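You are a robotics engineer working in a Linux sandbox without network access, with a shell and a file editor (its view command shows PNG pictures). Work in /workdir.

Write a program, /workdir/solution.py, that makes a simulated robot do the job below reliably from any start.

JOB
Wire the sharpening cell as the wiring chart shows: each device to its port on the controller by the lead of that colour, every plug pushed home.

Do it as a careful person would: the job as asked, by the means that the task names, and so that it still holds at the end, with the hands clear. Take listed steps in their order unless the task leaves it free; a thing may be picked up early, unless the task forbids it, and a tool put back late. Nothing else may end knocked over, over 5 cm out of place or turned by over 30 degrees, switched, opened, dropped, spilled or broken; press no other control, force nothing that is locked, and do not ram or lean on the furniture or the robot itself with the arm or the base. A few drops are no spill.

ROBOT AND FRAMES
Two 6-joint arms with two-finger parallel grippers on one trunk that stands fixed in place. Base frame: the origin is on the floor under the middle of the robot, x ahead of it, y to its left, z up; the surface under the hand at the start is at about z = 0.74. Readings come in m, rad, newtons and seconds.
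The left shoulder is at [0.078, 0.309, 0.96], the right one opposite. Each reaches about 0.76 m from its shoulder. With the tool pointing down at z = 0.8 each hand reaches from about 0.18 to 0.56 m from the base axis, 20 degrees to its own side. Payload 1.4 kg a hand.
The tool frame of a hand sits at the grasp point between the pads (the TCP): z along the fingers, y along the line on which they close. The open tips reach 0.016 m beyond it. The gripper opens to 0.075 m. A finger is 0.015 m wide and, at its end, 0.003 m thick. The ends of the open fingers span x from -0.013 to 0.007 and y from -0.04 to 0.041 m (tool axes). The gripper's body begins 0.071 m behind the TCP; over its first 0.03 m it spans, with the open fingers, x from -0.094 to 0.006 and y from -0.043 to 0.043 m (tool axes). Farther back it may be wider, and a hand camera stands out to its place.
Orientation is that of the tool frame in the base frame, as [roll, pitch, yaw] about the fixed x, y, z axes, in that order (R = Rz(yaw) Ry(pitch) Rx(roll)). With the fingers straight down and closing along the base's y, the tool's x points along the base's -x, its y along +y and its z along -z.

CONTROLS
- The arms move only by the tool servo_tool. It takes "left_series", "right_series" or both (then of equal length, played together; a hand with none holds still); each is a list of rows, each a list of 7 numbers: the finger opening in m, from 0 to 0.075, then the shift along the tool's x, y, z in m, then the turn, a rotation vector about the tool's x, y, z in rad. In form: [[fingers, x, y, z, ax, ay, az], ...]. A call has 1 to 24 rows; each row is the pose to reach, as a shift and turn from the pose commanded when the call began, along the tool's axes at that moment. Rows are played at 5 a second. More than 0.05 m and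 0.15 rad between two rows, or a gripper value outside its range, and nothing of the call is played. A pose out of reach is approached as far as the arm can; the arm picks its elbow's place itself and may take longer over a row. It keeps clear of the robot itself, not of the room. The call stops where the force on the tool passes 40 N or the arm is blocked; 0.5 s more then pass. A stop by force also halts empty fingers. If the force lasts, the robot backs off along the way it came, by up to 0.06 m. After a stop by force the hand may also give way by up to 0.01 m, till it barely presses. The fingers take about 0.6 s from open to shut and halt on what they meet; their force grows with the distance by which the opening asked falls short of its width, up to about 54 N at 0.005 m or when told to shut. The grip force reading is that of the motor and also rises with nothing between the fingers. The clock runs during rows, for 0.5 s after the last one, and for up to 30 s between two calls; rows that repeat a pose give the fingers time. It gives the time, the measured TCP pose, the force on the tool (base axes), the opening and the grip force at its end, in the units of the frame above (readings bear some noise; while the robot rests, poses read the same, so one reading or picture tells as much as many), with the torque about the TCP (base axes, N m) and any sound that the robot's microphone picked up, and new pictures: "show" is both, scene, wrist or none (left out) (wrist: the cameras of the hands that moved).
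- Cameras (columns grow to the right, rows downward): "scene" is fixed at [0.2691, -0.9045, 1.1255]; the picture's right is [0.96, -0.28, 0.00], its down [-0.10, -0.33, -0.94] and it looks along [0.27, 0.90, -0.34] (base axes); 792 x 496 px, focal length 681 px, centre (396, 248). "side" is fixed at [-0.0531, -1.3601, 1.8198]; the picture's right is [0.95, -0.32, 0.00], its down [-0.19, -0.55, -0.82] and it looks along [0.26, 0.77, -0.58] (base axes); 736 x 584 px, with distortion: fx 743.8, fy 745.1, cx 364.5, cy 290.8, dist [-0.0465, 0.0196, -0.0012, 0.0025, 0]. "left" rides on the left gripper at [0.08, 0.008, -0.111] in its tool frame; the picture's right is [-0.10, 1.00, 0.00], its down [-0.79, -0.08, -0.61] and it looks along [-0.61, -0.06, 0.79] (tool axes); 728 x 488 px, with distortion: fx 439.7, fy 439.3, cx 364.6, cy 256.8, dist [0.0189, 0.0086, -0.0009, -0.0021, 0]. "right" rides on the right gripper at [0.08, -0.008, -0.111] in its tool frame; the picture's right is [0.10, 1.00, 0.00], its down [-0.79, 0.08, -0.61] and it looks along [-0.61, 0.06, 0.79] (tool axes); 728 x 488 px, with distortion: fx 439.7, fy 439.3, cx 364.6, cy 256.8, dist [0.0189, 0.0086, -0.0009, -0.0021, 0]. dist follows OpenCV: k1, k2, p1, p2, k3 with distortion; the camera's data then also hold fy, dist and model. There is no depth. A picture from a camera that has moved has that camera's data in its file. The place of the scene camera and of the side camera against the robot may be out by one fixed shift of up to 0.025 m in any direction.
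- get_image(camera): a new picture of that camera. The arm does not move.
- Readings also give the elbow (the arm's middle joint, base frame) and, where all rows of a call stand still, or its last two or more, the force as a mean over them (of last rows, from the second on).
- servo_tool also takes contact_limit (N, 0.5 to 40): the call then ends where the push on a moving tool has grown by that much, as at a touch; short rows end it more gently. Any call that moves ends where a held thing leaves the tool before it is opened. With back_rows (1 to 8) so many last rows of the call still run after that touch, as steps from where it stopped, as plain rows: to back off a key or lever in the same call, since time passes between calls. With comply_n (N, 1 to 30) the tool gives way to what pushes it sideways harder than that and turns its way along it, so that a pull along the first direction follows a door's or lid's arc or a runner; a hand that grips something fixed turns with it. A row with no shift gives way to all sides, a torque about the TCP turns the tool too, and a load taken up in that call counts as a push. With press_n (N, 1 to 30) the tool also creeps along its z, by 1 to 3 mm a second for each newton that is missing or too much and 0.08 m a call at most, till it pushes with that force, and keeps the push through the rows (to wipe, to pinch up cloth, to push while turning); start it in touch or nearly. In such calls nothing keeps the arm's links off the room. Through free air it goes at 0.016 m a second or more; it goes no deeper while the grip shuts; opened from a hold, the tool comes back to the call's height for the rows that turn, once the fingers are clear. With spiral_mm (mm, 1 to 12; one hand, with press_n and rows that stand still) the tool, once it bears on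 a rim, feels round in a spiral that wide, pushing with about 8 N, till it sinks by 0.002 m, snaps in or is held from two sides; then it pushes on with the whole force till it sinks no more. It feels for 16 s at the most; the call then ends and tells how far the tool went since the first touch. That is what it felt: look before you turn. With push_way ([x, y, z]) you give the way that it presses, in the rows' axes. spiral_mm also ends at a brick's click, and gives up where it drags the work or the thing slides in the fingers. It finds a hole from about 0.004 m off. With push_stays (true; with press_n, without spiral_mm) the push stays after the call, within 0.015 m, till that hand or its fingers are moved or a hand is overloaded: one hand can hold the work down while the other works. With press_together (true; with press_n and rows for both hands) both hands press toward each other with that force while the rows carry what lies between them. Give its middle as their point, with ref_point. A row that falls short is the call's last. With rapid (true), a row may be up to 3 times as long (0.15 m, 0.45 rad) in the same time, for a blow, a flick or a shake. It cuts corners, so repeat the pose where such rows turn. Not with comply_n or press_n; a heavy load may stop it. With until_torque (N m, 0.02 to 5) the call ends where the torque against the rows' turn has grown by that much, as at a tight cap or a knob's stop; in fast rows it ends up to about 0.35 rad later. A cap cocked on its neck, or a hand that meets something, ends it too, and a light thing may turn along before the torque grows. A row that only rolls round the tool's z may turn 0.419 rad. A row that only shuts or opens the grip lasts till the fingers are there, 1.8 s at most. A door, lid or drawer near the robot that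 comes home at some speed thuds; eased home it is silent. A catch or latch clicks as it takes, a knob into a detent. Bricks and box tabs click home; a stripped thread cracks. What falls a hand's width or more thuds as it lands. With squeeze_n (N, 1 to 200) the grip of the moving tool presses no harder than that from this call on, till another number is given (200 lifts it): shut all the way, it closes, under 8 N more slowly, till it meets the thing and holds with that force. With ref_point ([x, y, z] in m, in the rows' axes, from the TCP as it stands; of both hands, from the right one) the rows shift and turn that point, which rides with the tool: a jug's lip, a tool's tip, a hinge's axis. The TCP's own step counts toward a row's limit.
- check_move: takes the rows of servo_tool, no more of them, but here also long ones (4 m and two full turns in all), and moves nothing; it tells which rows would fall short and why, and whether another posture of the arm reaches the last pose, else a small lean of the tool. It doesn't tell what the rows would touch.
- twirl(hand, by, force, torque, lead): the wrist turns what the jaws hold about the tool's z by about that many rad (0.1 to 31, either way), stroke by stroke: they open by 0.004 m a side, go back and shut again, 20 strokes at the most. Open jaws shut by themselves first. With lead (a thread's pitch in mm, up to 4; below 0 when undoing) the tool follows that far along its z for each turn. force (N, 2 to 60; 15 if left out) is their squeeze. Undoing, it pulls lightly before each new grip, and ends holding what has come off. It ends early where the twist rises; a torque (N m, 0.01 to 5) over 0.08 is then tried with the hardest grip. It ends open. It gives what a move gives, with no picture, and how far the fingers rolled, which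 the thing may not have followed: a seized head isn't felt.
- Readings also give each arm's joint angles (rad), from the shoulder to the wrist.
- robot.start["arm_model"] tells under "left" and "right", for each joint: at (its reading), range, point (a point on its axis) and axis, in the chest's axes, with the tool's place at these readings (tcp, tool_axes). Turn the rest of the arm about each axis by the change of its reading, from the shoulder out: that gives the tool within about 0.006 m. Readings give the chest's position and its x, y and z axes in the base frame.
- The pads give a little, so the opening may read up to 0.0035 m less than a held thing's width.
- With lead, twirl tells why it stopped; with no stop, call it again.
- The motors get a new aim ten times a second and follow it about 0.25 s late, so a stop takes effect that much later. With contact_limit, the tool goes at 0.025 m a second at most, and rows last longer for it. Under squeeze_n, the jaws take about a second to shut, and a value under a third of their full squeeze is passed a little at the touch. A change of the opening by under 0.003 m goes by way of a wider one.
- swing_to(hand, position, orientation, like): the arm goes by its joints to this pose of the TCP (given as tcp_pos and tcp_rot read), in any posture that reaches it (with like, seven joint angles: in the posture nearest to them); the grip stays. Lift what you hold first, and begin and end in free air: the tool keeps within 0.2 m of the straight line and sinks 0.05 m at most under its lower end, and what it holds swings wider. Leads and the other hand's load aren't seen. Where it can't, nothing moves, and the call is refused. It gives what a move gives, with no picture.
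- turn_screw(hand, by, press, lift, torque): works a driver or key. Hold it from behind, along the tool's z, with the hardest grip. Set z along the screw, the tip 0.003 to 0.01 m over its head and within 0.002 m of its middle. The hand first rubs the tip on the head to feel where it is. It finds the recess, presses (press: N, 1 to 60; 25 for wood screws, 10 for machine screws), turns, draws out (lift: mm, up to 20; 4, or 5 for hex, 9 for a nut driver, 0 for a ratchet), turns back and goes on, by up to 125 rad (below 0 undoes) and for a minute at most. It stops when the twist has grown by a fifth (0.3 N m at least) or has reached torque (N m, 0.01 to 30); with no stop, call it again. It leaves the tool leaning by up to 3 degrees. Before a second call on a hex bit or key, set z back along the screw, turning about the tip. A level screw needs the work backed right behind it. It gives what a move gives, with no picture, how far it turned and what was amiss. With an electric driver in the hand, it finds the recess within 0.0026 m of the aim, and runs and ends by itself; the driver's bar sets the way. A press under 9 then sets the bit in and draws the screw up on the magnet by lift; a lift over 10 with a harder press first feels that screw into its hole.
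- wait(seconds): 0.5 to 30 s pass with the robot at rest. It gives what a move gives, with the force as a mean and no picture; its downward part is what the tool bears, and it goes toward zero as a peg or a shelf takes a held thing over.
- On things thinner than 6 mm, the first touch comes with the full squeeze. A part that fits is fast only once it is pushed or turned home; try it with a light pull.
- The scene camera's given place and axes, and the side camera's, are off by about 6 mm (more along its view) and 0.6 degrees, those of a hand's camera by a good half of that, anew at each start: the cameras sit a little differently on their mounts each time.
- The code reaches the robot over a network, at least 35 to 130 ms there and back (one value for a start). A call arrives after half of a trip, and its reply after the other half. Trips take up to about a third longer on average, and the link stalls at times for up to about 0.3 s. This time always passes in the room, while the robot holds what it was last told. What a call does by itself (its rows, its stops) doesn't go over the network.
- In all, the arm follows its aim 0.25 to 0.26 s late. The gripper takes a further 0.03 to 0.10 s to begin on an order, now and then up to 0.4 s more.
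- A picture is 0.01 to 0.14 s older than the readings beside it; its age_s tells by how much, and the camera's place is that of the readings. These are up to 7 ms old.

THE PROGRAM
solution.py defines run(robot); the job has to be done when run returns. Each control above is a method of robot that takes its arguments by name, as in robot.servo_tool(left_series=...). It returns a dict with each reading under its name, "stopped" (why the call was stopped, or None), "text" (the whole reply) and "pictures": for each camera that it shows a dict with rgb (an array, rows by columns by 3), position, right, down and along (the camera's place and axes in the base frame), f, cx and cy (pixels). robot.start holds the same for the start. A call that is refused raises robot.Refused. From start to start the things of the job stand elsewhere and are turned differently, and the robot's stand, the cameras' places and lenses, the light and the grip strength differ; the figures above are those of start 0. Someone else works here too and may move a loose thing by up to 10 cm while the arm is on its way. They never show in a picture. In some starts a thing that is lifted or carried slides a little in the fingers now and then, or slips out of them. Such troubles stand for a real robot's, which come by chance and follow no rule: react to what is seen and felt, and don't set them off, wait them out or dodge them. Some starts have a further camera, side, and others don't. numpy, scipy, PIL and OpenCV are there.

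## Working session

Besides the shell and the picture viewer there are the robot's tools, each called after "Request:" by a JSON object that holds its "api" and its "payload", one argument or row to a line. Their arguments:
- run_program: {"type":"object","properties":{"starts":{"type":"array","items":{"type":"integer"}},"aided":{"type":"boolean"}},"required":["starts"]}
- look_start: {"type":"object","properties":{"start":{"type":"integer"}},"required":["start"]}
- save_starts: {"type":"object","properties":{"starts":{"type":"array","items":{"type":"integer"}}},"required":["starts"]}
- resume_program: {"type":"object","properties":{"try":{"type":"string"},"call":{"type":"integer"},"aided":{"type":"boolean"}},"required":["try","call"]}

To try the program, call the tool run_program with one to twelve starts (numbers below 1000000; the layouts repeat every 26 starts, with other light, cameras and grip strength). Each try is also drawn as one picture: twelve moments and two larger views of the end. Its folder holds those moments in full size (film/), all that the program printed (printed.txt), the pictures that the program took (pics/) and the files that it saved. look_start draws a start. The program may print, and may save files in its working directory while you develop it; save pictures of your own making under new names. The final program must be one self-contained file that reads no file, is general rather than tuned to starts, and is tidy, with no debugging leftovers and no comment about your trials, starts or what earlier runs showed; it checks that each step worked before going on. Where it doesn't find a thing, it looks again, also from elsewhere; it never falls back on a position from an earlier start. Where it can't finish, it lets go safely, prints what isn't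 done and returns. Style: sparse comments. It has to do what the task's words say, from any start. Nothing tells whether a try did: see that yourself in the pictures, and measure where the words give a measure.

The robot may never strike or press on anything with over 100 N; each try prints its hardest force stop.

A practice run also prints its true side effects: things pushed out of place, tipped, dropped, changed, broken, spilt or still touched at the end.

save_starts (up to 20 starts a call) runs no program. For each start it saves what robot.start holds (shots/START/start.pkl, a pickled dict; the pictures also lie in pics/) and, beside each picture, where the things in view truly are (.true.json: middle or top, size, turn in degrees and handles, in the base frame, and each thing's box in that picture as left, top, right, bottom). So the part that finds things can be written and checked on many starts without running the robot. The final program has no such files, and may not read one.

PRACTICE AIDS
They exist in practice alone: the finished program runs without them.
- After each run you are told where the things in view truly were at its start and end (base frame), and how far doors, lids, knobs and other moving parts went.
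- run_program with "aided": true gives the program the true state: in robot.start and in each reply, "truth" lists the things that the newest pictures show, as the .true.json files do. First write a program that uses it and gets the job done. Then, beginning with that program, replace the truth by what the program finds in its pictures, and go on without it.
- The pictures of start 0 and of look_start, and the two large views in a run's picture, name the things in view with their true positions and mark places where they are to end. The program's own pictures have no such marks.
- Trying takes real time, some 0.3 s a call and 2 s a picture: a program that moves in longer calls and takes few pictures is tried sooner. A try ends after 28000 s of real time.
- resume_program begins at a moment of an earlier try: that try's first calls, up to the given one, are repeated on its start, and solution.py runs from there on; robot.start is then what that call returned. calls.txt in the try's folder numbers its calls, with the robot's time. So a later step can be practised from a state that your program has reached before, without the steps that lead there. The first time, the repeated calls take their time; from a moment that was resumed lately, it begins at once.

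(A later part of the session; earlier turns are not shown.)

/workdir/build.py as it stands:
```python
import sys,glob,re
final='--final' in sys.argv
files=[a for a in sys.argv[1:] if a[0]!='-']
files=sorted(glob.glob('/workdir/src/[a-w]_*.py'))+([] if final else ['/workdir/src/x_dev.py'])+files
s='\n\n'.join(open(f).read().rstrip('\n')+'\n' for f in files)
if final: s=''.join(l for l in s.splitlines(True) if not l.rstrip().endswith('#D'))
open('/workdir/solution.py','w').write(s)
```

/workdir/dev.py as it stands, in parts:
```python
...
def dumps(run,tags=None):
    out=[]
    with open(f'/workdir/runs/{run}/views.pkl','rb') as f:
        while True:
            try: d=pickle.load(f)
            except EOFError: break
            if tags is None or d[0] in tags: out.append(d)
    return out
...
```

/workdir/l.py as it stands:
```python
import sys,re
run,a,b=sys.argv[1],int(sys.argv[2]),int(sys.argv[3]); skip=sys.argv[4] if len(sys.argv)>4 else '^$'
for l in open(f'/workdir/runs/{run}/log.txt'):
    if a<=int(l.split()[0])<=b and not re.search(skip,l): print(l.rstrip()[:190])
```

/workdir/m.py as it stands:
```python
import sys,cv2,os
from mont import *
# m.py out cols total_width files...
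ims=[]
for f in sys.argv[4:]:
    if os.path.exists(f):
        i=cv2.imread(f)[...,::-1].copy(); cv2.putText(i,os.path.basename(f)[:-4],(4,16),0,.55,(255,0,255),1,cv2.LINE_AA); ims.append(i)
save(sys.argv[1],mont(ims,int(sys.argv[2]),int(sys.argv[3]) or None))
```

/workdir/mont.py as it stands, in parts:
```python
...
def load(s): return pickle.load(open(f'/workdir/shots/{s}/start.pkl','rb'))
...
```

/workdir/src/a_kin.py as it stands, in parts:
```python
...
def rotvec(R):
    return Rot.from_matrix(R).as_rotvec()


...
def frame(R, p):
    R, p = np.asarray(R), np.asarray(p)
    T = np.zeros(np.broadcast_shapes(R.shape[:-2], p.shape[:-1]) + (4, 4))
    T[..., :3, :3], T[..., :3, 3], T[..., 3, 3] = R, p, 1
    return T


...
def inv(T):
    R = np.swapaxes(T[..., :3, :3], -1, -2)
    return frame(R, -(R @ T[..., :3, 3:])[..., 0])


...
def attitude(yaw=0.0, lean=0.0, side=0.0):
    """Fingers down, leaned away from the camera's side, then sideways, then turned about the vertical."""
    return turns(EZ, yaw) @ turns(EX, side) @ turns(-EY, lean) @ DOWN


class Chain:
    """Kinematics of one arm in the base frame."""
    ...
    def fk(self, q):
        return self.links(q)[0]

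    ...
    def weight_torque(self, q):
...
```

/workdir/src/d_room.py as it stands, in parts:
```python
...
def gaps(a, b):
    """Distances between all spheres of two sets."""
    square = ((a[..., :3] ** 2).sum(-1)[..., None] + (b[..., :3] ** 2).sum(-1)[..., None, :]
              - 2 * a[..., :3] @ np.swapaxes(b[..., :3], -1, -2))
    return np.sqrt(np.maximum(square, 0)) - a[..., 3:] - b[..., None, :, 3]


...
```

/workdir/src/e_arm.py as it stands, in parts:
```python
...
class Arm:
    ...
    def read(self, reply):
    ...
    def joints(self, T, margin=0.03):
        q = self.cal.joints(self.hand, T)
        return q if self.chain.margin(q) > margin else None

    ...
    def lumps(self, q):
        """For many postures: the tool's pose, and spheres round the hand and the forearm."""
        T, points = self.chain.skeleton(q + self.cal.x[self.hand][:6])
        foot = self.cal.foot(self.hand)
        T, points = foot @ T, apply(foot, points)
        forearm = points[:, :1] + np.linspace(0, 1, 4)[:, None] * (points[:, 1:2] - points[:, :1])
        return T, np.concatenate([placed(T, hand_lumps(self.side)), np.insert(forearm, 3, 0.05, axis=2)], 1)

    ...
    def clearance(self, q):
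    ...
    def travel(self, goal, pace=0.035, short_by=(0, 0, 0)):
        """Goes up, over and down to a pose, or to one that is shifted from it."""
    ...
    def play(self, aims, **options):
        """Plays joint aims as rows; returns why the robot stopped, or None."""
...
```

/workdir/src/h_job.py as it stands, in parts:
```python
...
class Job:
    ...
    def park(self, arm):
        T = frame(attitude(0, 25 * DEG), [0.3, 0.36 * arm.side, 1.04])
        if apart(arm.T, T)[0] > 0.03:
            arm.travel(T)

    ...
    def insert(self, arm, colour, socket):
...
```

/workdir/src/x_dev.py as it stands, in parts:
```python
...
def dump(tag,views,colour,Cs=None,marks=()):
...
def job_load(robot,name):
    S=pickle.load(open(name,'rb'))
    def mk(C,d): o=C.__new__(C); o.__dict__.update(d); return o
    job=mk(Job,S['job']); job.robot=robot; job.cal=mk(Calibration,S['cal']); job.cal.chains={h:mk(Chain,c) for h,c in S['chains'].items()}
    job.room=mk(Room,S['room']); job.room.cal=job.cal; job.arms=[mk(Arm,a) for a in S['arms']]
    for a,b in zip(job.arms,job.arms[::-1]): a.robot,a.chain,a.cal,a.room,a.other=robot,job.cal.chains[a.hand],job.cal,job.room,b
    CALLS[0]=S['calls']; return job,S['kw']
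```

View /workdir/runs/021_start0/film.png

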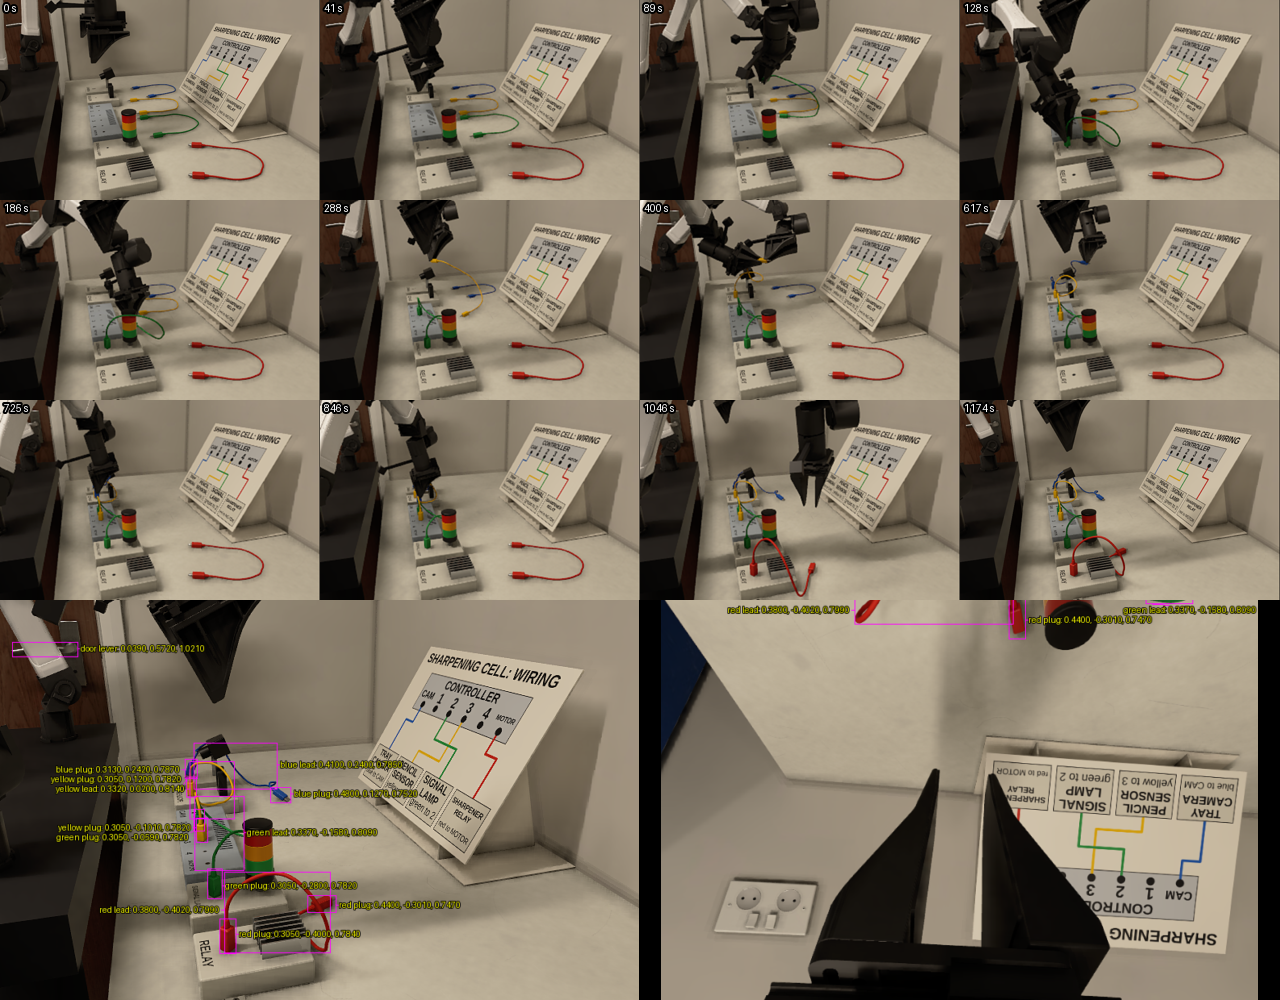

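```bash
cd /workdir; cat > tmp/b2.py <<'E'
import sys; sys.path.insert(0,'/workdir')
from dev import *
exec(open('/workdir/src/x_dev.py').read())
rows=[]
for s in range(4):
    run='021_start%d'%s
    f=sorted(glob.glob('/workdir/runs/%s/s0*.pkl'%run))[-1]; job,_=job_load(None,f)
    L=[l.split() for l in open('/workdir/runs/%s/log.txt'%run)]
    D=dumps(run,['take'])
    for a,b in zip(D[::2],D[1::2]):
        t,g=b[3]; arm=job.arms[t['hand']=='right']
        nxt=[l for l in L if int(l[0])>g['call'] and l[1] in('shut','SETBACK')]
        if not nxt: continue
        nxt=nxt[0]; n1=t['call']-a[3][1]['call']-2; n2=int(nxt[0])-g['call']-2+(nxt[1]=='SETBACK')
        A=arm.lumps(t['q'][None])[1]; B=arm.other.lumps(g['q'][None])[1]; d=gaps(A,B)[0]
        rows.append((t['q'][2],s,t['call'],t['hand'],round(arm.chain.weight_torque(t['q'])[1],1),round(g['q'][2],2),n1,n2,nxt[1],np.round([d[2:,2:].min(),d[3:,3:].min(),d[6:].min(),d[:,6:].min(),d[5].min(),d[:,5].min()],3)))
for r in sorted(rows,key=lambda r:r[0]): print('%.2f'%r[0],*r[1:])
job,kw=job_load(None,sorted(glob.glob('/workdir/runs/021_start0/s0*.pkl'))[-1]); print(kw,CALLS)
E
python3 tmp/b2.py; python3 l.py 021_start0 770 800
```

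```text
0.72 3 220 right 11.5 1.28 5 5 SETBACK [0.054 0.193 0.151 0.178 0.116 0.141]
0.84 1 60 left 12.0 1.48 1 5 shut [0.044 0.185 0.148 0.194 0.111 0.133]
0.87 2 69 right 11.0 0.81 5 5 shut [0.051 0.194 0.132 0.19  0.117 0.138]
0.95 2 612 left 10.5 1.41 3 1 shut [0.03  0.057 0.136 0.118 0.068 0.03 ]
0.96 3 275 right 11.1 1.93 1 5 SETBACK [0.047 0.186 0.127 0.192 0.113 0.139]
0.96 3 64 left 11.6 1.2 5 4 shut [0.048 0.186 0.143 0.188 0.113 0.139]
1.02 2 358 right 11.0 1.5 2 2 shut [0.041 0.183 0.136 0.172 0.113 0.134]
1.04 2 535 right 11.1 1.74 2 5 shut [0.014 0.156 0.126 0.14  0.098 0.127]
1.10 3 323 right 10.3 1.48 1 2 shut [0.048 0.187 0.145 0.166 0.113 0.139]
1.14 3 585 left 11.0 1.24 3 4 shut [0.041 0.07  0.141 0.151 0.07  0.063]
1.14 1 709 left 11.0 2.23 5 5 shut [0.045 0.181 0.172 0.156 0.106 0.14 ]
1.15 2 487 right 10.7 2.44 5 5 shut [0.092 0.092 0.198 0.156 0.092 0.087]
1.19 1 541 left 10.6 1.6 5 5 SETBACK [0.043 0.082 0.157 0.139 0.089 0.043]
1.21 1 766 left 10.6 1.94 1 1 shut [0.047 0.189 0.157 0.172 0.115 0.138]
1.22 1 609 left 9.7 1.9 5 5 shut [0.029 0.058 0.137 0.12  0.068 0.029]
1.27 3 515 right 10.3 1.44 1 5 shut [0.012 0.07  0.128 0.115 0.118 0.012]
1.31 3 419 right 10.4 2.19 2 5 shut [0.057 0.057 0.179 0.157 0.057 0.057]
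1.34 2 437 right 10.5 2.38 4 2 shut [0.08  0.08  0.188 0.162 0.08  0.08 ]
1.35 0 347 right 10.4 2.56 4 5 shut [0.052 0.222 0.181 0.162 0.132 0.146]
1.37 0 759 left 10.3 1.76 1 5 SETBACK [0.011 0.066 0.114 0.133 0.111 0.011]
1.38 1 201 left 9.5 1.17 2 5 shut [0.044 0.188 0.122 0.184 0.114 0.134]
1.39 3 610 right 9.1 1.3 2 5 shut [0.074 0.209 0.16  0.2   0.122 0.141]
1.44 3 444 left 9.7 1.44 1 5 shut [0.084 0.203 0.158 0.201 0.12  0.136]
1.46 2 705 left 9.6 1.71 4 5 shut [0.018 0.079 0.135 0.122 0.106 0.018]
1.55 0 210 right 9.5 1.86 1 4 shut [0.045 0.187 0.138 0.18  0.114 0.137]
1.66 1 632 right 7.6 1.49 0 4 shut [0.098 0.205 0.18  0.193 0.117 0.134]
1.69 2 633 right 8.9 1.35 2 2 shut [0.102 0.223 0.161 0.198 0.13  0.141]
1.72 0 277 right 8.0 1.24 1 2 shut [0.021 0.082 0.086 0.086 0.119 0.021]
1.72 0 65 left 9.2 1.85 1 3 shut [0.047 0.186 0.158 0.182 0.112 0.137]
1.73 3 677 left 9.2 1.3 0 1 shut [0.02  0.079 0.118 0.135 0.119 0.02 ]
1.87 3 139 left 8.8 0.92 0 1 shut [0.006 0.064 0.121 0.122 0.119 0.006]
1.87 0 452 right 7.7 1.72 2 3 shut [0.006 0.061 0.119 0.121 0.095 0.006]
1.92 2 275 right 8.7 1.58 0 5 shut [0.007 0.065 0.129 0.152 0.116 0.007]
1.97 2 164 right 6.8 1.06 1 1 shut [0.067 0.203 0.175 0.175 0.121 0.141]
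2.12 0 690 right 7.3 2.55 1 4 shut [0.091 0.224 0.166 0.192 0.128 0.144]
2.19 1 332 left 6.6 1.38 5 5 shut [0.045 0.185 0.18  0.166 0.113 0.138]
2.35 2 139 left 6.4 1.57 1 2 shut [0.036 0.18  0.174 0.157 0.116 0.134]
2.59 0 668 left 2.4 1.75 2 3 shut [0.042 0.066 0.157 0.116 0.066 0.046]
2.64 0 139 right 3.4 1.33 2 4 shut [0.046 0.192 0.182 0.161 0.117 0.139]
{'colour': 'red', 'socket': 'MOTOR'} [779]
 781 find red 0 ['(0.426 -0.319 0.747)'] TRUE [0.305, -0.4, 0.784] t1 y-50.0 z[0.761, 0.808] [0.436, -0.319, 0.747] t90 y-67.0 z[0.74, 0.754]
 781 plan red MOTOR 0.20 (0.426 -0.319 0.747) (0.919 0.394 -0.007) right True
 783 hover (0.2 -1.4 0.2)
 785 low (-0.5 -1.1 -0.2) 1.00 TRUE (-10.9 -2.7 -0.4) tilt 90 yaw -67.0
 788 touch (-0.4 0.4 -2.2)
 789 shut right [phi -75.0 psi 180 s 11.3 off 1.2 y -0.0] 0.0124 None
 791 in hand right [phi -75.0 psi 180 s 11.3 off 1.2 y -0.0] -> [phi -75.1 psi -180 s 11.5 off 0.2 y 0.2] 0.74 0.0124
 791 meet right 0.88 (0.354 -0.222 0.959) (0.987 0.154 0.035) [phi 25.0 psi 90 s -5.5 off 0.0 y 0.0]
 793 in hand right [phi -75.1 psi -180 s 11.5 off 0.2 y 0.2] -> [phi -75.1 psi -180 s 11.5 off 0.1 y 0.2] 0.78 0.0124
 795    ! servo_tool None {'left hand out of reach': 'row 16 (row 16: the arm would meet the other arm; short by 0.023 m and 0.035 rad)'}
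 796 SETBACK red MOTOR the left arm was stopped on its way
 798    ! servo_tool None {'left hand out of reach': 'row 1 (row 1: the arm would meet the other arm; short by 0.007 m and 0.0 rad)'}
```

```bash
cd /workdir; cat src/y_2.py; ls runs/022* runs/023* runs/024* | head -40; ls tmp | tr '\n' ' '; sed -n '1,40p' runs/022_start3/log.txt | cut -c1-200
```

```text
def run(robot):
    robot=Spy(robot); job,kw=job_load(robot,'/workdir/runs/016_start1/s0077.pkl'); self=job
    arm=[a for a in job.arms if a.hand==kw['hand']][0]; colour,socket='green','2'
    cost,H,P=insertion(arm,socket,colour,arm.plug[None]); R=P[:3,:3]; say('ins',cost,(P@inv(H))[:3,0])
    def pose(p): return frame(R,p-R@pin_tip(colour))@inv(arm.plug)
    def tip(): return apply(arm.T@arm.plug,pin_tip(colour))
    hole=self.cal.socket(socket)
    arm.travel(pose(hole+.02*EZ),.025); view=self.in_hand(arm,colour); say(self.cal.learn(view))
    hole,seen=self.hole(view,socket); say('hole',(hole-self.cal.socket(socket))*1e3,seen)
    for k in range(4):
        T=pose(hole+.004*EZ); arm.move(T,.005); arm.settle(T,.0006,apply(arm.plug,pin_tip(colour)))
        view=self.in_hand(arm,colour); h,seen=self.hole(view,socket); say('hover',(tip()-hole)*1e3,'hole',(h-hole)*1e3,seen,truthof(view,arm.T@arm.plug,colour)); dump('over',view,colour,marks=[h])
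        if k==0:
            hole=h; T=pose(hole+.003*EZ); arm.settle(T,.0006,apply(arm.plug,pin_tip(colour))); say('hover',(tip()-hole)*1e3)
        arm.move(pose(hole-.002*EZ),.002); say('down',(tip()-hole)*1e3,arm.force)
        for F in (3,6):
            arm.press(F,apply(arm.plug,pin_tip(colour))); say('press',F,(tip()-hole)*1e3,arm.force)
        view=self.in_hand(arm,colour); h,seen=self.hole(view,socket); say('pressed',(tip()-hole)*1e3,'hole',(h-hole)*1e3,seen,truthof(view,arm.T@arm.plug,colour)); dump('pressed',view,colour,marks=[h])
        t=tip()
        if t[2]<hole[2]-.005:
            for F in (6,10,14,18,22,26):
                arm.press(F,apply(arm.plug,pin_tip(colour))); say('press',F,(tip()-hole)*1e3,arm.force,arm.reply['text'][-150:] if F==26 else '')
            view=self.in_hand(arm,colour); say(truthof(view,arm.T@arm.plug,colour)); break
        hole=view.on_level(view.project(h),t[2]); say('new hole',(t-hole)*1e3)
runs/022_start3:
calls.txt
d0179_find.jpg
d0182_find.jpg
d0185_find.jpg
d0188_hover.jpg
d0195_low.jpg
d0205_hand.jpg
d0207_hand.jpg
d0213_take.jpg
d0220_take.jpg
film
film.png
log.txt
pics
printed.txt
solution.py
views.pkl

runs/023_start3:
R.pkl
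calls.txt
film
film.png
pics
printed.txt
solution.py

runs/024_start3:
R.pkl
calls.txt
film
film.png
pics
printed.txt
solution.py
V.pkl a.png a.py an1.py an2.py b.png b1.py b2.py ba.py ba2.py body.txt layouts.pkl obs.pkl off.py p1.py r1.py rect.py t1.py t10.py t11.py t12.py t13.py t14.py t15.py t2.py t3.py t4.py t5.py t6.py t7.py t8.py t9.py top.py v1.py v2.py v3.py v4.py y_a.py y_r.py  179 find yellow 0 ['(0.610 0.075 0.747)'] TRUE [0.623, 0.08, 0.746] t90 y-155.0 z[0.74, 0.753] [0.527, -0.122, 0.747] t85 y-96.0 z[0.739, 0.756]
 182 find yellow 1 ['(0.610 0.075 0.747)'] TRUE [0.623, 0.08, 0.746] t90 y-155.0 z[0.74, 0.753] [0.527, -0.122, 0.747] t85 y-96.0 z[0.739, 0.756]
 185 find yellow 2 ['(0.610 0.075 0.747)'] TRUE [0.623, 0.08, 0.746] t90 y-155.0 z[0.74, 0.753] [0.527, -0.122, 0.747] t85 y-96.0 z[0.739, 0.756]
 185 plan yellow sensor 0.45 (0.610 0.075 0.747) (-0.418 0.908 -0.002) left True
 188 hover (-0.9 6.1 0.5)
 189   settle (-1.6 0.3 -1.9) lag (-0.004 0.026 -0.023 0.001 -0.013 -0.012) q (0.3 1.2 0.7 0.8 1.1 -0.8) (-6.4 1.1 -0.1)
 190   settle (-2.5 0.5 -2.9) lag (-0.003 0.027 -0.012 0.016 -0.009 -0.008) q (0.3 1.2 0.7 0.8 1.1 -0.8) (-2.6 0.2 0.9)
 191   settle (3.1 -0.8 3.5) lag (-0.003 0.028 -0.011 0.017 -0.011 -0.006) q (0.3 1.2 0.7 0.8 1.1 -0.8) (0.5 0.5 1.2)
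 192   settle (1.7 -0.5 3.4) lag (-0.001 -0.018 -0.023 0.001 -0.007 -0.004) q (0.3 1.2 0.7 0.7 1.1 -0.8) (6.6 -1.2 -1.1)
 193   settle (1.9 -0.1 3.2) lag (-0.002 -0.020 -0.030 0.016 -0.006 -0.003) q (0.3 1.2 0.7 0.7 1.1 -0.8) (2.1 -1.0 -2.3)
 195 low (-1.0 5.1 0.1) 0.96 TRUE (-15.9 7.8 1.2) tilt 90 yaw -155.0
 196   settle (6.4 -1.3 6.3) lag (0.004 -0.020 -0.010 -0.009 0.017 -0.013) q (0.3 1.2 0.8 0.7 1.1 -0.8) (4.0 -0.4 -0.7)
 197   settle (4.2 -1.8 5.5) lag (0.003 -0.024 -0.022 -0.012 0.014 -0.006) q (0.3 1.2 0.8 0.7 1.2 -0.8) (-1.0 0.2 -1.1)
 198   settle (-2.8 0.4 -2.3) lag (0.002 -0.027 -0.004 -0.015 -0.012 0.014) q (0.3 1.2 0.8 0.7 1.1 -0.8) (-0.500 0.000 -0.400)
 199   settle (0.1 -0.7 1.1) lag (0.005 -0.020 -0.003 0.014 0.011 0.007) q (0.3 1.2 0.8 0.7 1.2 -0.8) (4.8 -1.3 -1.1)
 200   settle (1.4 -0.9 2.3) lag (0.004 -0.021 -0.006 0.010 -0.014 -0.012) q (0.3 1.2 0.8 0.7 1.2 -0.8) (5.4 -1.1 -0.8)
 202 touch (0.7 1.5 -0.7)
 203 shut left [phi 125.0 psi 0 s 12.6 off 0.4 y -0.0] 0.0115 None
 205 in hand left [phi 125.0 psi 0 s 12.6 off 0.4 y -0.0] -> [phi 126.5 psi 0 s 13.0 off 1.0 y 0.5] 0.33 0.0115
 205 meet left 0.80 (0.493 0.129 0.904) (-0.572 0.794 -0.205) [phi 35.0 psi 90 s -5.5 off 0.0 y 0.0]
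 207 in hand left [phi 126.5 psi 0 s 13.0 off 1.0 y 0.5] -> [phi 126.5 psi 0 s 13.1 off 1.0 y 0.6] 0.33 0.0115
 210   settle (0.1 1.2 -5.2) lag (0.002 0.030 -0.025 -0.008 0.013 0.005) q (0.5 1.0 0.9 0.4 0.6 1.2) (-5.4 -2.4 1.1)
 211   settle (-1.0 0.5 1.3) lag (0.004 0.021 -0.010 -0.011 0.014 -0.009) q (0.5 1.1 0.9 0.4 0.6 1.2) (-2.0 -1.4 0.3)
 213 take (-4.2 -5.4 -4.8) 2.88 0.68 0.0119
 214   settle (-5.0 3.4 -5.3) lag (0.008 0.029 -0.018 0.019 0.011 -0.010) q (0.5 1.1 0.8 0.5 0.7 1.1) (-6.6 -3.1 0.3)
 215   settle (3.6 -0.2 5.0) lag (0.004 0.023 0.008 0.010 0.013 0.009) q (0.5 1.1 0.8 0.5 0.7 1.1) (0.1 -1.3 0.9)
 216   settle (0.1 -1.2 3.5) lag (-0.004 -0.018 -0.028 0.010 0.012 0.002) q (0.5 1.1 0.8 0.5 0.7 1.1) (6.4 2.5 -0.7)
 217   settle (-0.7 -0.3 3.0) lag (-0.006 -0.021 -0.033 0.028 0.009 0.002) q (0.5 1.1 0.8 0.5 0.7 1.1) (4.7 3.7 -1.7)
 218   settle (0.8 0.7 1.4) lag (-0.004 -0.018 -0.035 0.022 0.006 0.001) q (0.5 1.1 0.8 0.5 0.7 1.1) (-0.500 -0.100 -1.000)
 220 take (-0.4 0.9 -2.5) 2.71 0.66 0.01205
 221   settle (1.4 3.0 11.7) lag (0.006 -0.015 0.012 -0.015 -0.009 0.011) q (0.5 1.1 0.9 0.4 0.6 1.2) (4.6 1.4 0.7)
 222   settle (1.0 1.5 9.1) lag (0.006 -0.026 -0.026 -0.009 0.005 0.007) q (0.5 1.1 0.9 0.4 0.6 1.2) (-0.3 -0.6 -2.1)
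 223   settle (-4.4 -0.5 -1.6) lag (0.006 -0.029 -0.004 -0.004 -0.021 0.003) q (0.5 1.1 0.9 0.4 0.6 1.2) (2.9 1.0 -1.9)
 224   settle (1.7 -1.0 4.2) lag (0.004 -0.030 0.007 0.016 -0.020 -0.011) q (0.5 1.1 0.9 0.4 0.6 1.2) (4.6 2.1 -0.5)
 225   settle (3.1 1.0 4.9) lag (-0.003 -0.029 -0.001 0.001 -0.014 -0.004) q (0.5 1.1 0.9 0.4 0.6 1.2) (2.0 0.8 -1.2)
 226 the hands did not meet to pass the yellow plug
 227 slack (-6.1 -17.0 -17.5 -12.1 -14.6 -9.1) (5.0 22.8 18.5 9.6 11.5 10.3)
 228 d1 err mm (-0.7 0.3 -2.5) joint (0.9 2.8 4.4 -4.6 -0.8 0.8) bias (-0.9 -2.8 -4.4 4.6 0.8 -0.8)
 229 d1 err mm (-0.2 0.2 -1.7) joint (0.5 2.7 0.6 -0.5 0.5 1.5) bias (-1.4 -5.5 -5.0 5.1 0.3 -2.3)
 230 d1 err mm (0.2 -0.4 2.6) joint (-1.1 -5.0 1.7 -1.2 -2.0 0.6) bias (-0.1 0.8 -6.4 6.0 2.5 -2.1)
```

```bash
cd /workdir; tail -32 runs/024_start3/solution.py; python3 - <<'E'
import pickle,numpy as np
np.set_printoptions(precision=1,suppress=True,linewidth=200)
R=pickle.load(open('runs/024_start3/R.pkl','rb')); print(type(R),len(R)); print(R[0] if isinstance(R,list) else R.keys())
E
```

```text
    for a,r in zip(job.arms,rs): a.robot=r
def job_load(robot,name):
    S=pickle.load(open(name,'rb'))
    def mk(C,d): o=C.__new__(C); o.__dict__.update(d); return o
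    job=mk(Job,S['job']); job.robot=robot; job.cal=mk(Calibration,S['cal']); job.cal.chains={h:mk(Chain,c) for h,c in S['chains'].items()}
    job.room=mk(Room,S['room']); job.room.cal=job.cal; job.arms=[mk(Arm,a) for a in S['arms']]
    for a,b in zip(job.arms,job.arms[::-1]): a.robot,a.chain,a.cal,a.room,a.other=robot,job.cal.chains[a.hand],job.cal,job.room,b
    CALLS[0]=S['calls']; return job,S['kw']


def run(robot):
    job=Job(robot); arm=job.arms[1]; R=[]
    job.cal.place=np.array([.4,.02])
    job.park(job.arms[0])
    def rec(tag):
        r=arm.reply; R.append((tag,arm.aim_q.copy(),arm.q.copy(),r['time_s']))
    def swing(q):
        T=arm.chain.fk(q); arm.aim,arm.aim_q=T,q.copy()
        arm.read(robot.swing_to(hand='right',position=T[:3,3].tolist(),orientation=Rot.from_matrix(T[:3,:3]).as_euler('xyz').tolist(),like=np.insert(q,2,0).tolist()))
    E=np.eye(6)
    arm.follow([np.array([.5,1.08,.85,.45,.65,1.15])]); rec('start')
    for way in (1,-1):
        for k in range(14): swing(arm.aim_q+way*.006*E[2]); rec('swing')
    for k in range(10):
        a=arm.aim_q+.01*E[5]; arm.play([a,a]); rec('roll')
    for k in range(10):
        a=arm.aim_q+.004*E[0]; arm.play([a,a]); rec('base')
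    arm.follow([np.array([.5,.5,1.55,.4,.65,1.15])]); rec('start')
    for way in (1,-1):
        for k in range(14):
            a=arm.aim_q+way*.006*E[2]; arm.play([a,a]); rec('elbow')
    pickle.dump(R,open('R.pkl','wb'))
<class 'list'> 78
('start', array([0.5, 1.1, 0.8, 0.4, 0.6, 1.2]), array([0.5, 1.1, 0.8, 0.5, 0.7, 1.2]), 6.6)
```

```bash
cd /workdir; cat > tmp/b3.py <<'E'
import sys; sys.path.insert(0,'/workdir')
from dev import *
np.set_printoptions(precision=1,suppress=True,linewidth=200)
st=load(3); ch=Chain(st['arm_model']['right'],np.array([0,0,.96]))
R=pickle.load(open('/workdir/runs/024_start3/R.pkl','rb'))
a0,q0=R[0][1],R[0][2]
for tag,a,q,t in R[:49]:
    T,A=ch.fk(q),ch.fk(a)
    print(tag,'aim',(a-a0)*1e3,'q',(q-a0)*1e3,'miss',(inv(A)@T)[:3,3]*1e3,rotvec((inv(A)@T)[:3,:3])*1e3)
E
python3 tmp/b3.py | awk 'NR%1==0' | cut -c1-190 | sed -E 's/ +/ /g'
```

```text
start aim [0. 0. 0. 0. 0. 0.] q [ 5.8 -21.7 15. 20.7 22.5 -7.5] miss [ 3.8 1.6 -0.8] [ 18.2 -12.2 1.1]
swing aim [0. 0. 6. 0. 0. 0.] q [ 5.8 -18.1 6.9 6.8 17.9 -2.1] miss [ 2.7 7.1 -1.2] [ 2.9 -13.9 -13. ]
swing aim [ 0. 0. 12. 0. 0. 0.] q [ 6. -16.3 14.5 -0.8 18. -0.3] miss [ 2.1 6.6 -0.5] [ 0.6 -14.8 -14.5]
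swing aim [ 0. 0. 18. 0. 0. 0.] q [ 4.8 -19.1 18.4 -0.2 16. -2.3] miss [ 2.2 8.6 -1.9] [ -2.8 -15.1 -19.5]
swing aim [ 0. 0. 24. 0. 0. 0.] q [ 4.7 -15.7 11.4 4.7 15.8 -2. ] miss [ 1.8 10.9 -2.3] [ -5.5 -16.1 -22.9]
swing aim [ 0. 0. 30. 0. 0. 0.] q [ 4.8 -14.1 14.9 4.3 11.2 -0.1] miss [ 2.2 11.4 -2.3] [ -8. -12.1 -22.1]
swing aim [ 0. 0. 36. 0. 0. 0.] q [ 4.9 -12.4 32. 1.4 11.2 -0.5] miss [ 2.1 7. -0.9] [ -2.5 -9.6 -14.7]
swing aim [ 0. 0. 42. 0. 0. 0.] q [ 4.8 -11.4 36.2 1.3 10.9 -0.4] miss [ 1.9 7.1 -0.8] [ -3.1 -9.7 -15.3]
swing aim [ 0. 0. 48. 0. 0. 0.] q [ 4.8 -11.1 41.4 1.7 10.3 -0. ] miss [ 2. 7.2 -0.9] [ -3.3 -9.2 -14.9]
swing aim [ 0. 0. 54. 0. 0. 0.] q [ 4.7 -9.9 43.9 2.8 10.8 -0.5] miss [ 1.7 7.7 -0.9] [ -3.9 -10. -16.4]
swing aim [ 0. 0. 60. 0. 0. 0.] q [ 4.6 -8.7 56.9 2.3 11. 0.1] miss [ 1.6 4.7 -0.1] [ 0.5 -8.5 -9.6]
swing aim [ 0. 0. 66. 0. 0. 0.] q [ 4.5 -7.6 70.6 -2.8 11. -0.2] miss [1.3 2. 0.9] [ 2.6 -7.7 -6.8]
swing aim [ 0. 0. 72. 0. 0. 0.] q [ 4.6 -7.5 70.8 -2.8 11. -0.3] miss [1.2 4. 0.4] [ -0.6 -9. -11.6]
swing aim [ 0. 0. 78. 0. 0. 0.] q [ 4.3 -7.6 74.3 -3.8 9.8 0.3] miss [1.1 5.1 0. ] [ -3.1 -9. -13.7]
swing aim [ 0. 0. 84. 0. 0. 0.] q [ 4.6 -5.6 80.2 -2.3 9.8 -0.3] miss [1. 4. 0.6] [ -1.1 -8. -11.9]
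swing aim [ 0. 0. 78. 0. 0. 0.] q [ 4.5 -7.2 83. -2.8 10. -0.6] miss [1.4 1.6 0.9] [ 2.7 -6.6 -6.6]
swing aim [ 0. 0. 72. 0. 0. 0.] q [ 4.2 -7.2 82.9 -2.9 10. 0. ] miss [ 1.4 -0.4 1.3] [ 5.7 -5.5 -1.3]
swing aim [ 0. 0. 66. 0. 0. 0.] q [ 4.4 -7.5 82.8 -2.7 10.6 -0.5] miss [ 1.7 -2.4 1.8] [ 9.2 -4.5 2.8]
swing aim [ 0. 0. 60. 0. 0. 0.] q [ 4.6 -10. 74.8 -4.4 11.1 -0.3] miss [ 1.8 -0.3 1.2] [ 6. -6.3 -2.1]
swing aim [ 0. 0. 54. 0. 0. 0.] q [ 4.2 -9.5 73.9 -4.5 10.9 -0.1] miss [ 1.8 -2.3 1.6] [ 8.8 -5.1 2.6]
swing aim [ 0. 0. 48. 0. 0. 0.] q [ 4.1 -10.5 60.3 -4.5 10.8 -0.5] miss [1.6 0.9 0.7] [ 4. -7.1 -4.5]
swing aim [ 0. 0. 42. 0. 0. 0.] q [ 3.8 -12.2 55.2 -5.5 10.8 -0.5] miss [1.7 1.6 0.2] [ 2.9 -7.8 -5.9]
swing aim [ 0. 0. 36. 0. 0. 0.] q [ 3.7 -11. 48.1 -4.3 10.8 0.3] miss [1.5 1.2 0.4] [ 3.6 -7.5 -3.9]
swing aim [ 0. 0. 30. 0. 0. 0.] q [ 3.7 -11.6 48.3 -4.3 10.9 -0.1] miss [ 1.8 -0.7 0.8] [ 6.7 -6.2 0.2]
swing aim [ 0. 0. 24. 0. 0. 0.] q [ 3.7 -14. 40.8 -5.6 10.8 -0. ] miss [1.9 1.3 0.1] [ 3.8 -7.4 -3.9]
swing aim [ 0. 0. 18. 0. 0. 0.] q [ 3.5 -12.5 37.8 -5.7 10.7 -0.2] miss [ 1.7 -0.5 0.6] [ 6.1 -6.5 -0.4]
swing aim [ 0. 0. 12. 0. 0. 0.] q [ 3.5 -15.5 32.1 -7.6 11. -0.5] miss [ 1.9 1.1 -0. ] [ 3.6 -7.8 -4.4]
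swing aim [0. 0. 6. 0. 0. 0.] q [ 3.4 -14.5 27. -5.7 10.7 -0.9] miss [2. 0.1 0.2] [ 5.6 -6.7 -1.8]
swing aim [0. 0. 0. 0. 0. 0.] q [ 3.6 -16.6 27. -7.6 10.6 -0.3] miss [ 2.4 -0.7 0.3] [ 6.7 -5.9 0.3]
roll aim [ 0. 0. 0. 0. 0. 10.] q [ 3. -18.1 9.8 -9.6 10.8 2.7] miss [ 1.7 6. -1.7] [ -4.9 -11.5 -22.9]
roll aim [ 0. 0. 0. 0. 0. 20.] q [ 3. -17.2 8. -8.3 11. 11.1] miss [ 1.7 6. -1.7] [ -4.7 -11.6 -24.2]
roll aim [ 0. 0. 0. 0. 0. 30.] q [ 2.9 -17.3 8.6 -9. 10.9 19.4] miss [ 1.7 5.8 -1.7] [ -5. -11.6 -26. ]
roll aim [ 0. 0. 0. 0. 0. 40.] q [ 3.1 -18.1 10.3 -9.5 10.7 27.9] miss [ 2. 5.6 -1.6] [ -4.9 -11.1 -27.3]
roll aim [ 0. 0. 0. 0. 0. 50.] q [ 3. -18. 10.3 -9.1 10.5 36.3] miss [ 2. 5.4 -1.7] [ -4.8 -10.8 -28.4]
roll aim [ 0. 0. 0. 0. 0. 60.] q [ 2.7 -17.3 8.6 -9.2 10.5 48.8] miss [ 1.9 5.7 -1.8] [ -5.6 -11.2 -26.7]
roll aim [ 0. 0. 0. 0. 0. 70.] q [ 2.6 -17.9 10. -9.8 10.9 57.1] miss [ 1.9 5.5 -1.8] [ -5.6 -11.7 -28.3]
roll aim [ 0. 0. 0. 0. 0. 80.] q [ 2.2 -17.2 8.4 -9.3 10. 66.3] miss [ 1.8 5.6 -1.9] [ -6.2 -11.2 -29.1]
roll aim [ 0. 0. 0. 0. 0. 90.] q [ 2.3 -15.9 6.3 -9.3 10.1 79.5] miss [ 1.7 5.9 -1.8] [ -6.8 -11.2 -26.6]
roll aim [ 0. 0. 0. 0. 0. 100.] q [ 2.2 -17.8 9.8 -9.8 10.2 88.5] miss [ 2. 5.6 -2. ] [ -6.3 -11.2 -26.7]
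base aim [ 4. 0. 0. 0. 0. 100.] q [ 4. -14.6 3.1 -7.1 10.6 92.1] miss [ 0.5 6.1 -2.7] [ -7.3 -13.6 -22.8]
base aim [ 8. 0. 0. 0. 0. 100.] q [ 6.4 -16. 3.1 -7.7 10.2 93.6] miss [ 0.1 6.9 -3.8] [ -9.1 -14.8 -22.2]
base aim [ 12. 0. 0. 0. 0. 100.] q [ 7.9 -13.6 -1.4 -4.1 10.7 97. ] miss [-1.3 6.9 -4.6] [ -9. -17.1 -16.6]
base aim [ 16. 0. 0. 0. 0. 100.] q [ 12. -17.4 3.7 -5.2 10.6 96.9] miss [-0.6 7.1 -5. ] [ -8.8 -16.9 -16.5]
base aim [ 20. 0. 0. 0. 0. 100.] q [ 15.4 -14.6 -1.7 -2.2 10.5 96.8] miss [-1.2 7.3 -5.1] [ -8.9 -17.2 -16. ]
base aim [ 24. 0. 0. 0. 0. 100.] q [ 19.2 -13. -4. -2.1 10.3 97.1] miss [-1.5 7.3 -5. ] [ -9.3 -17.4 -16.2]
base aim [ 28. 0. 0. 0. 0. 100.] q [ 20.7 -17.3 3.6 -2.3 10.2 96.8] miss [-1.9 6.6 -6.4] [ -8.4 -18.8 -12.8]
base aim [ 32. 0. 0. 0. 0. 100.] q [ 27.4 -13.7 -5.5 1.9 11.1 97. ] miss [-1.2 7.6 -5.2] [ -8. -17.7 -14.9]
base aim [ 36. 0. 0. 0. 0. 100.] q [ 28.8 -14.9 -2.2 -0.4 9.5 97.2] miss [-2.1 7.3 -6.3] [ -9.4 -18.3 -13.8]
base aim [ 40. 0. 0. 0. 0. 100.] q [ 32.5 -12.2 -8.2 2.1 10.5 98.2] miss [-2.6 7.8 -6.3] [ -9.7 -19.6 -13.2]
```

```bash
cd /workdir
cat > tmp/y_3.py <<'E'
def run(robot):
    job=Job(robot); R=[]; seed=int(abs(robot.start['left_tcp_pos'][0])*1e4); rng=np.random.default_rng(seed)
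    job.cal.place=np.array([.36,.0])
    for arm in job.arms:
        job.park(arm.other); job.park(arm); n=0
        while n<6:
            T=frame(attitude(rng.uniform(-1.3,1.3),rng.uniform(-.3,1.2),rng.uniform(-.6,.6)),[rng.uniform(.3,.62),arm.side*rng.uniform(-.15,.35),rng.uniform(.92,.98)])
            q=arm.joints(T,.15)
            if q is None or q[2]<.8 or arm.clearance(q[None])[0]<.04: continue
            try: arm.travel(T)
            except Setback: continue
            n+=1; R.append((arm.hand,'go',arm.aim_q.copy(),arm.q.copy(),arm.reply['time_s']))
            for k in range(18):
                a=arm.q+rng.uniform(-1,1,6)*np.array([.015,.04,.035,.025,.025,.025])*(rng.random(6)<.75)+.3*(q-arm.q)
                arm.play([a,a]); R.append((arm.hand,'step',a.copy(),arm.q.copy(),arm.reply['time_s']))
                if k%6==5:
                    arm.play([a]*4); R.append((arm.hand,'wait',a.copy(),arm.q.copy(),arm.reply['time_s']))
    pickle.dump(R,open('R.pkl','wb'))
E
python3 build.py tmp/y_3.py
```

```text
(no output)
```

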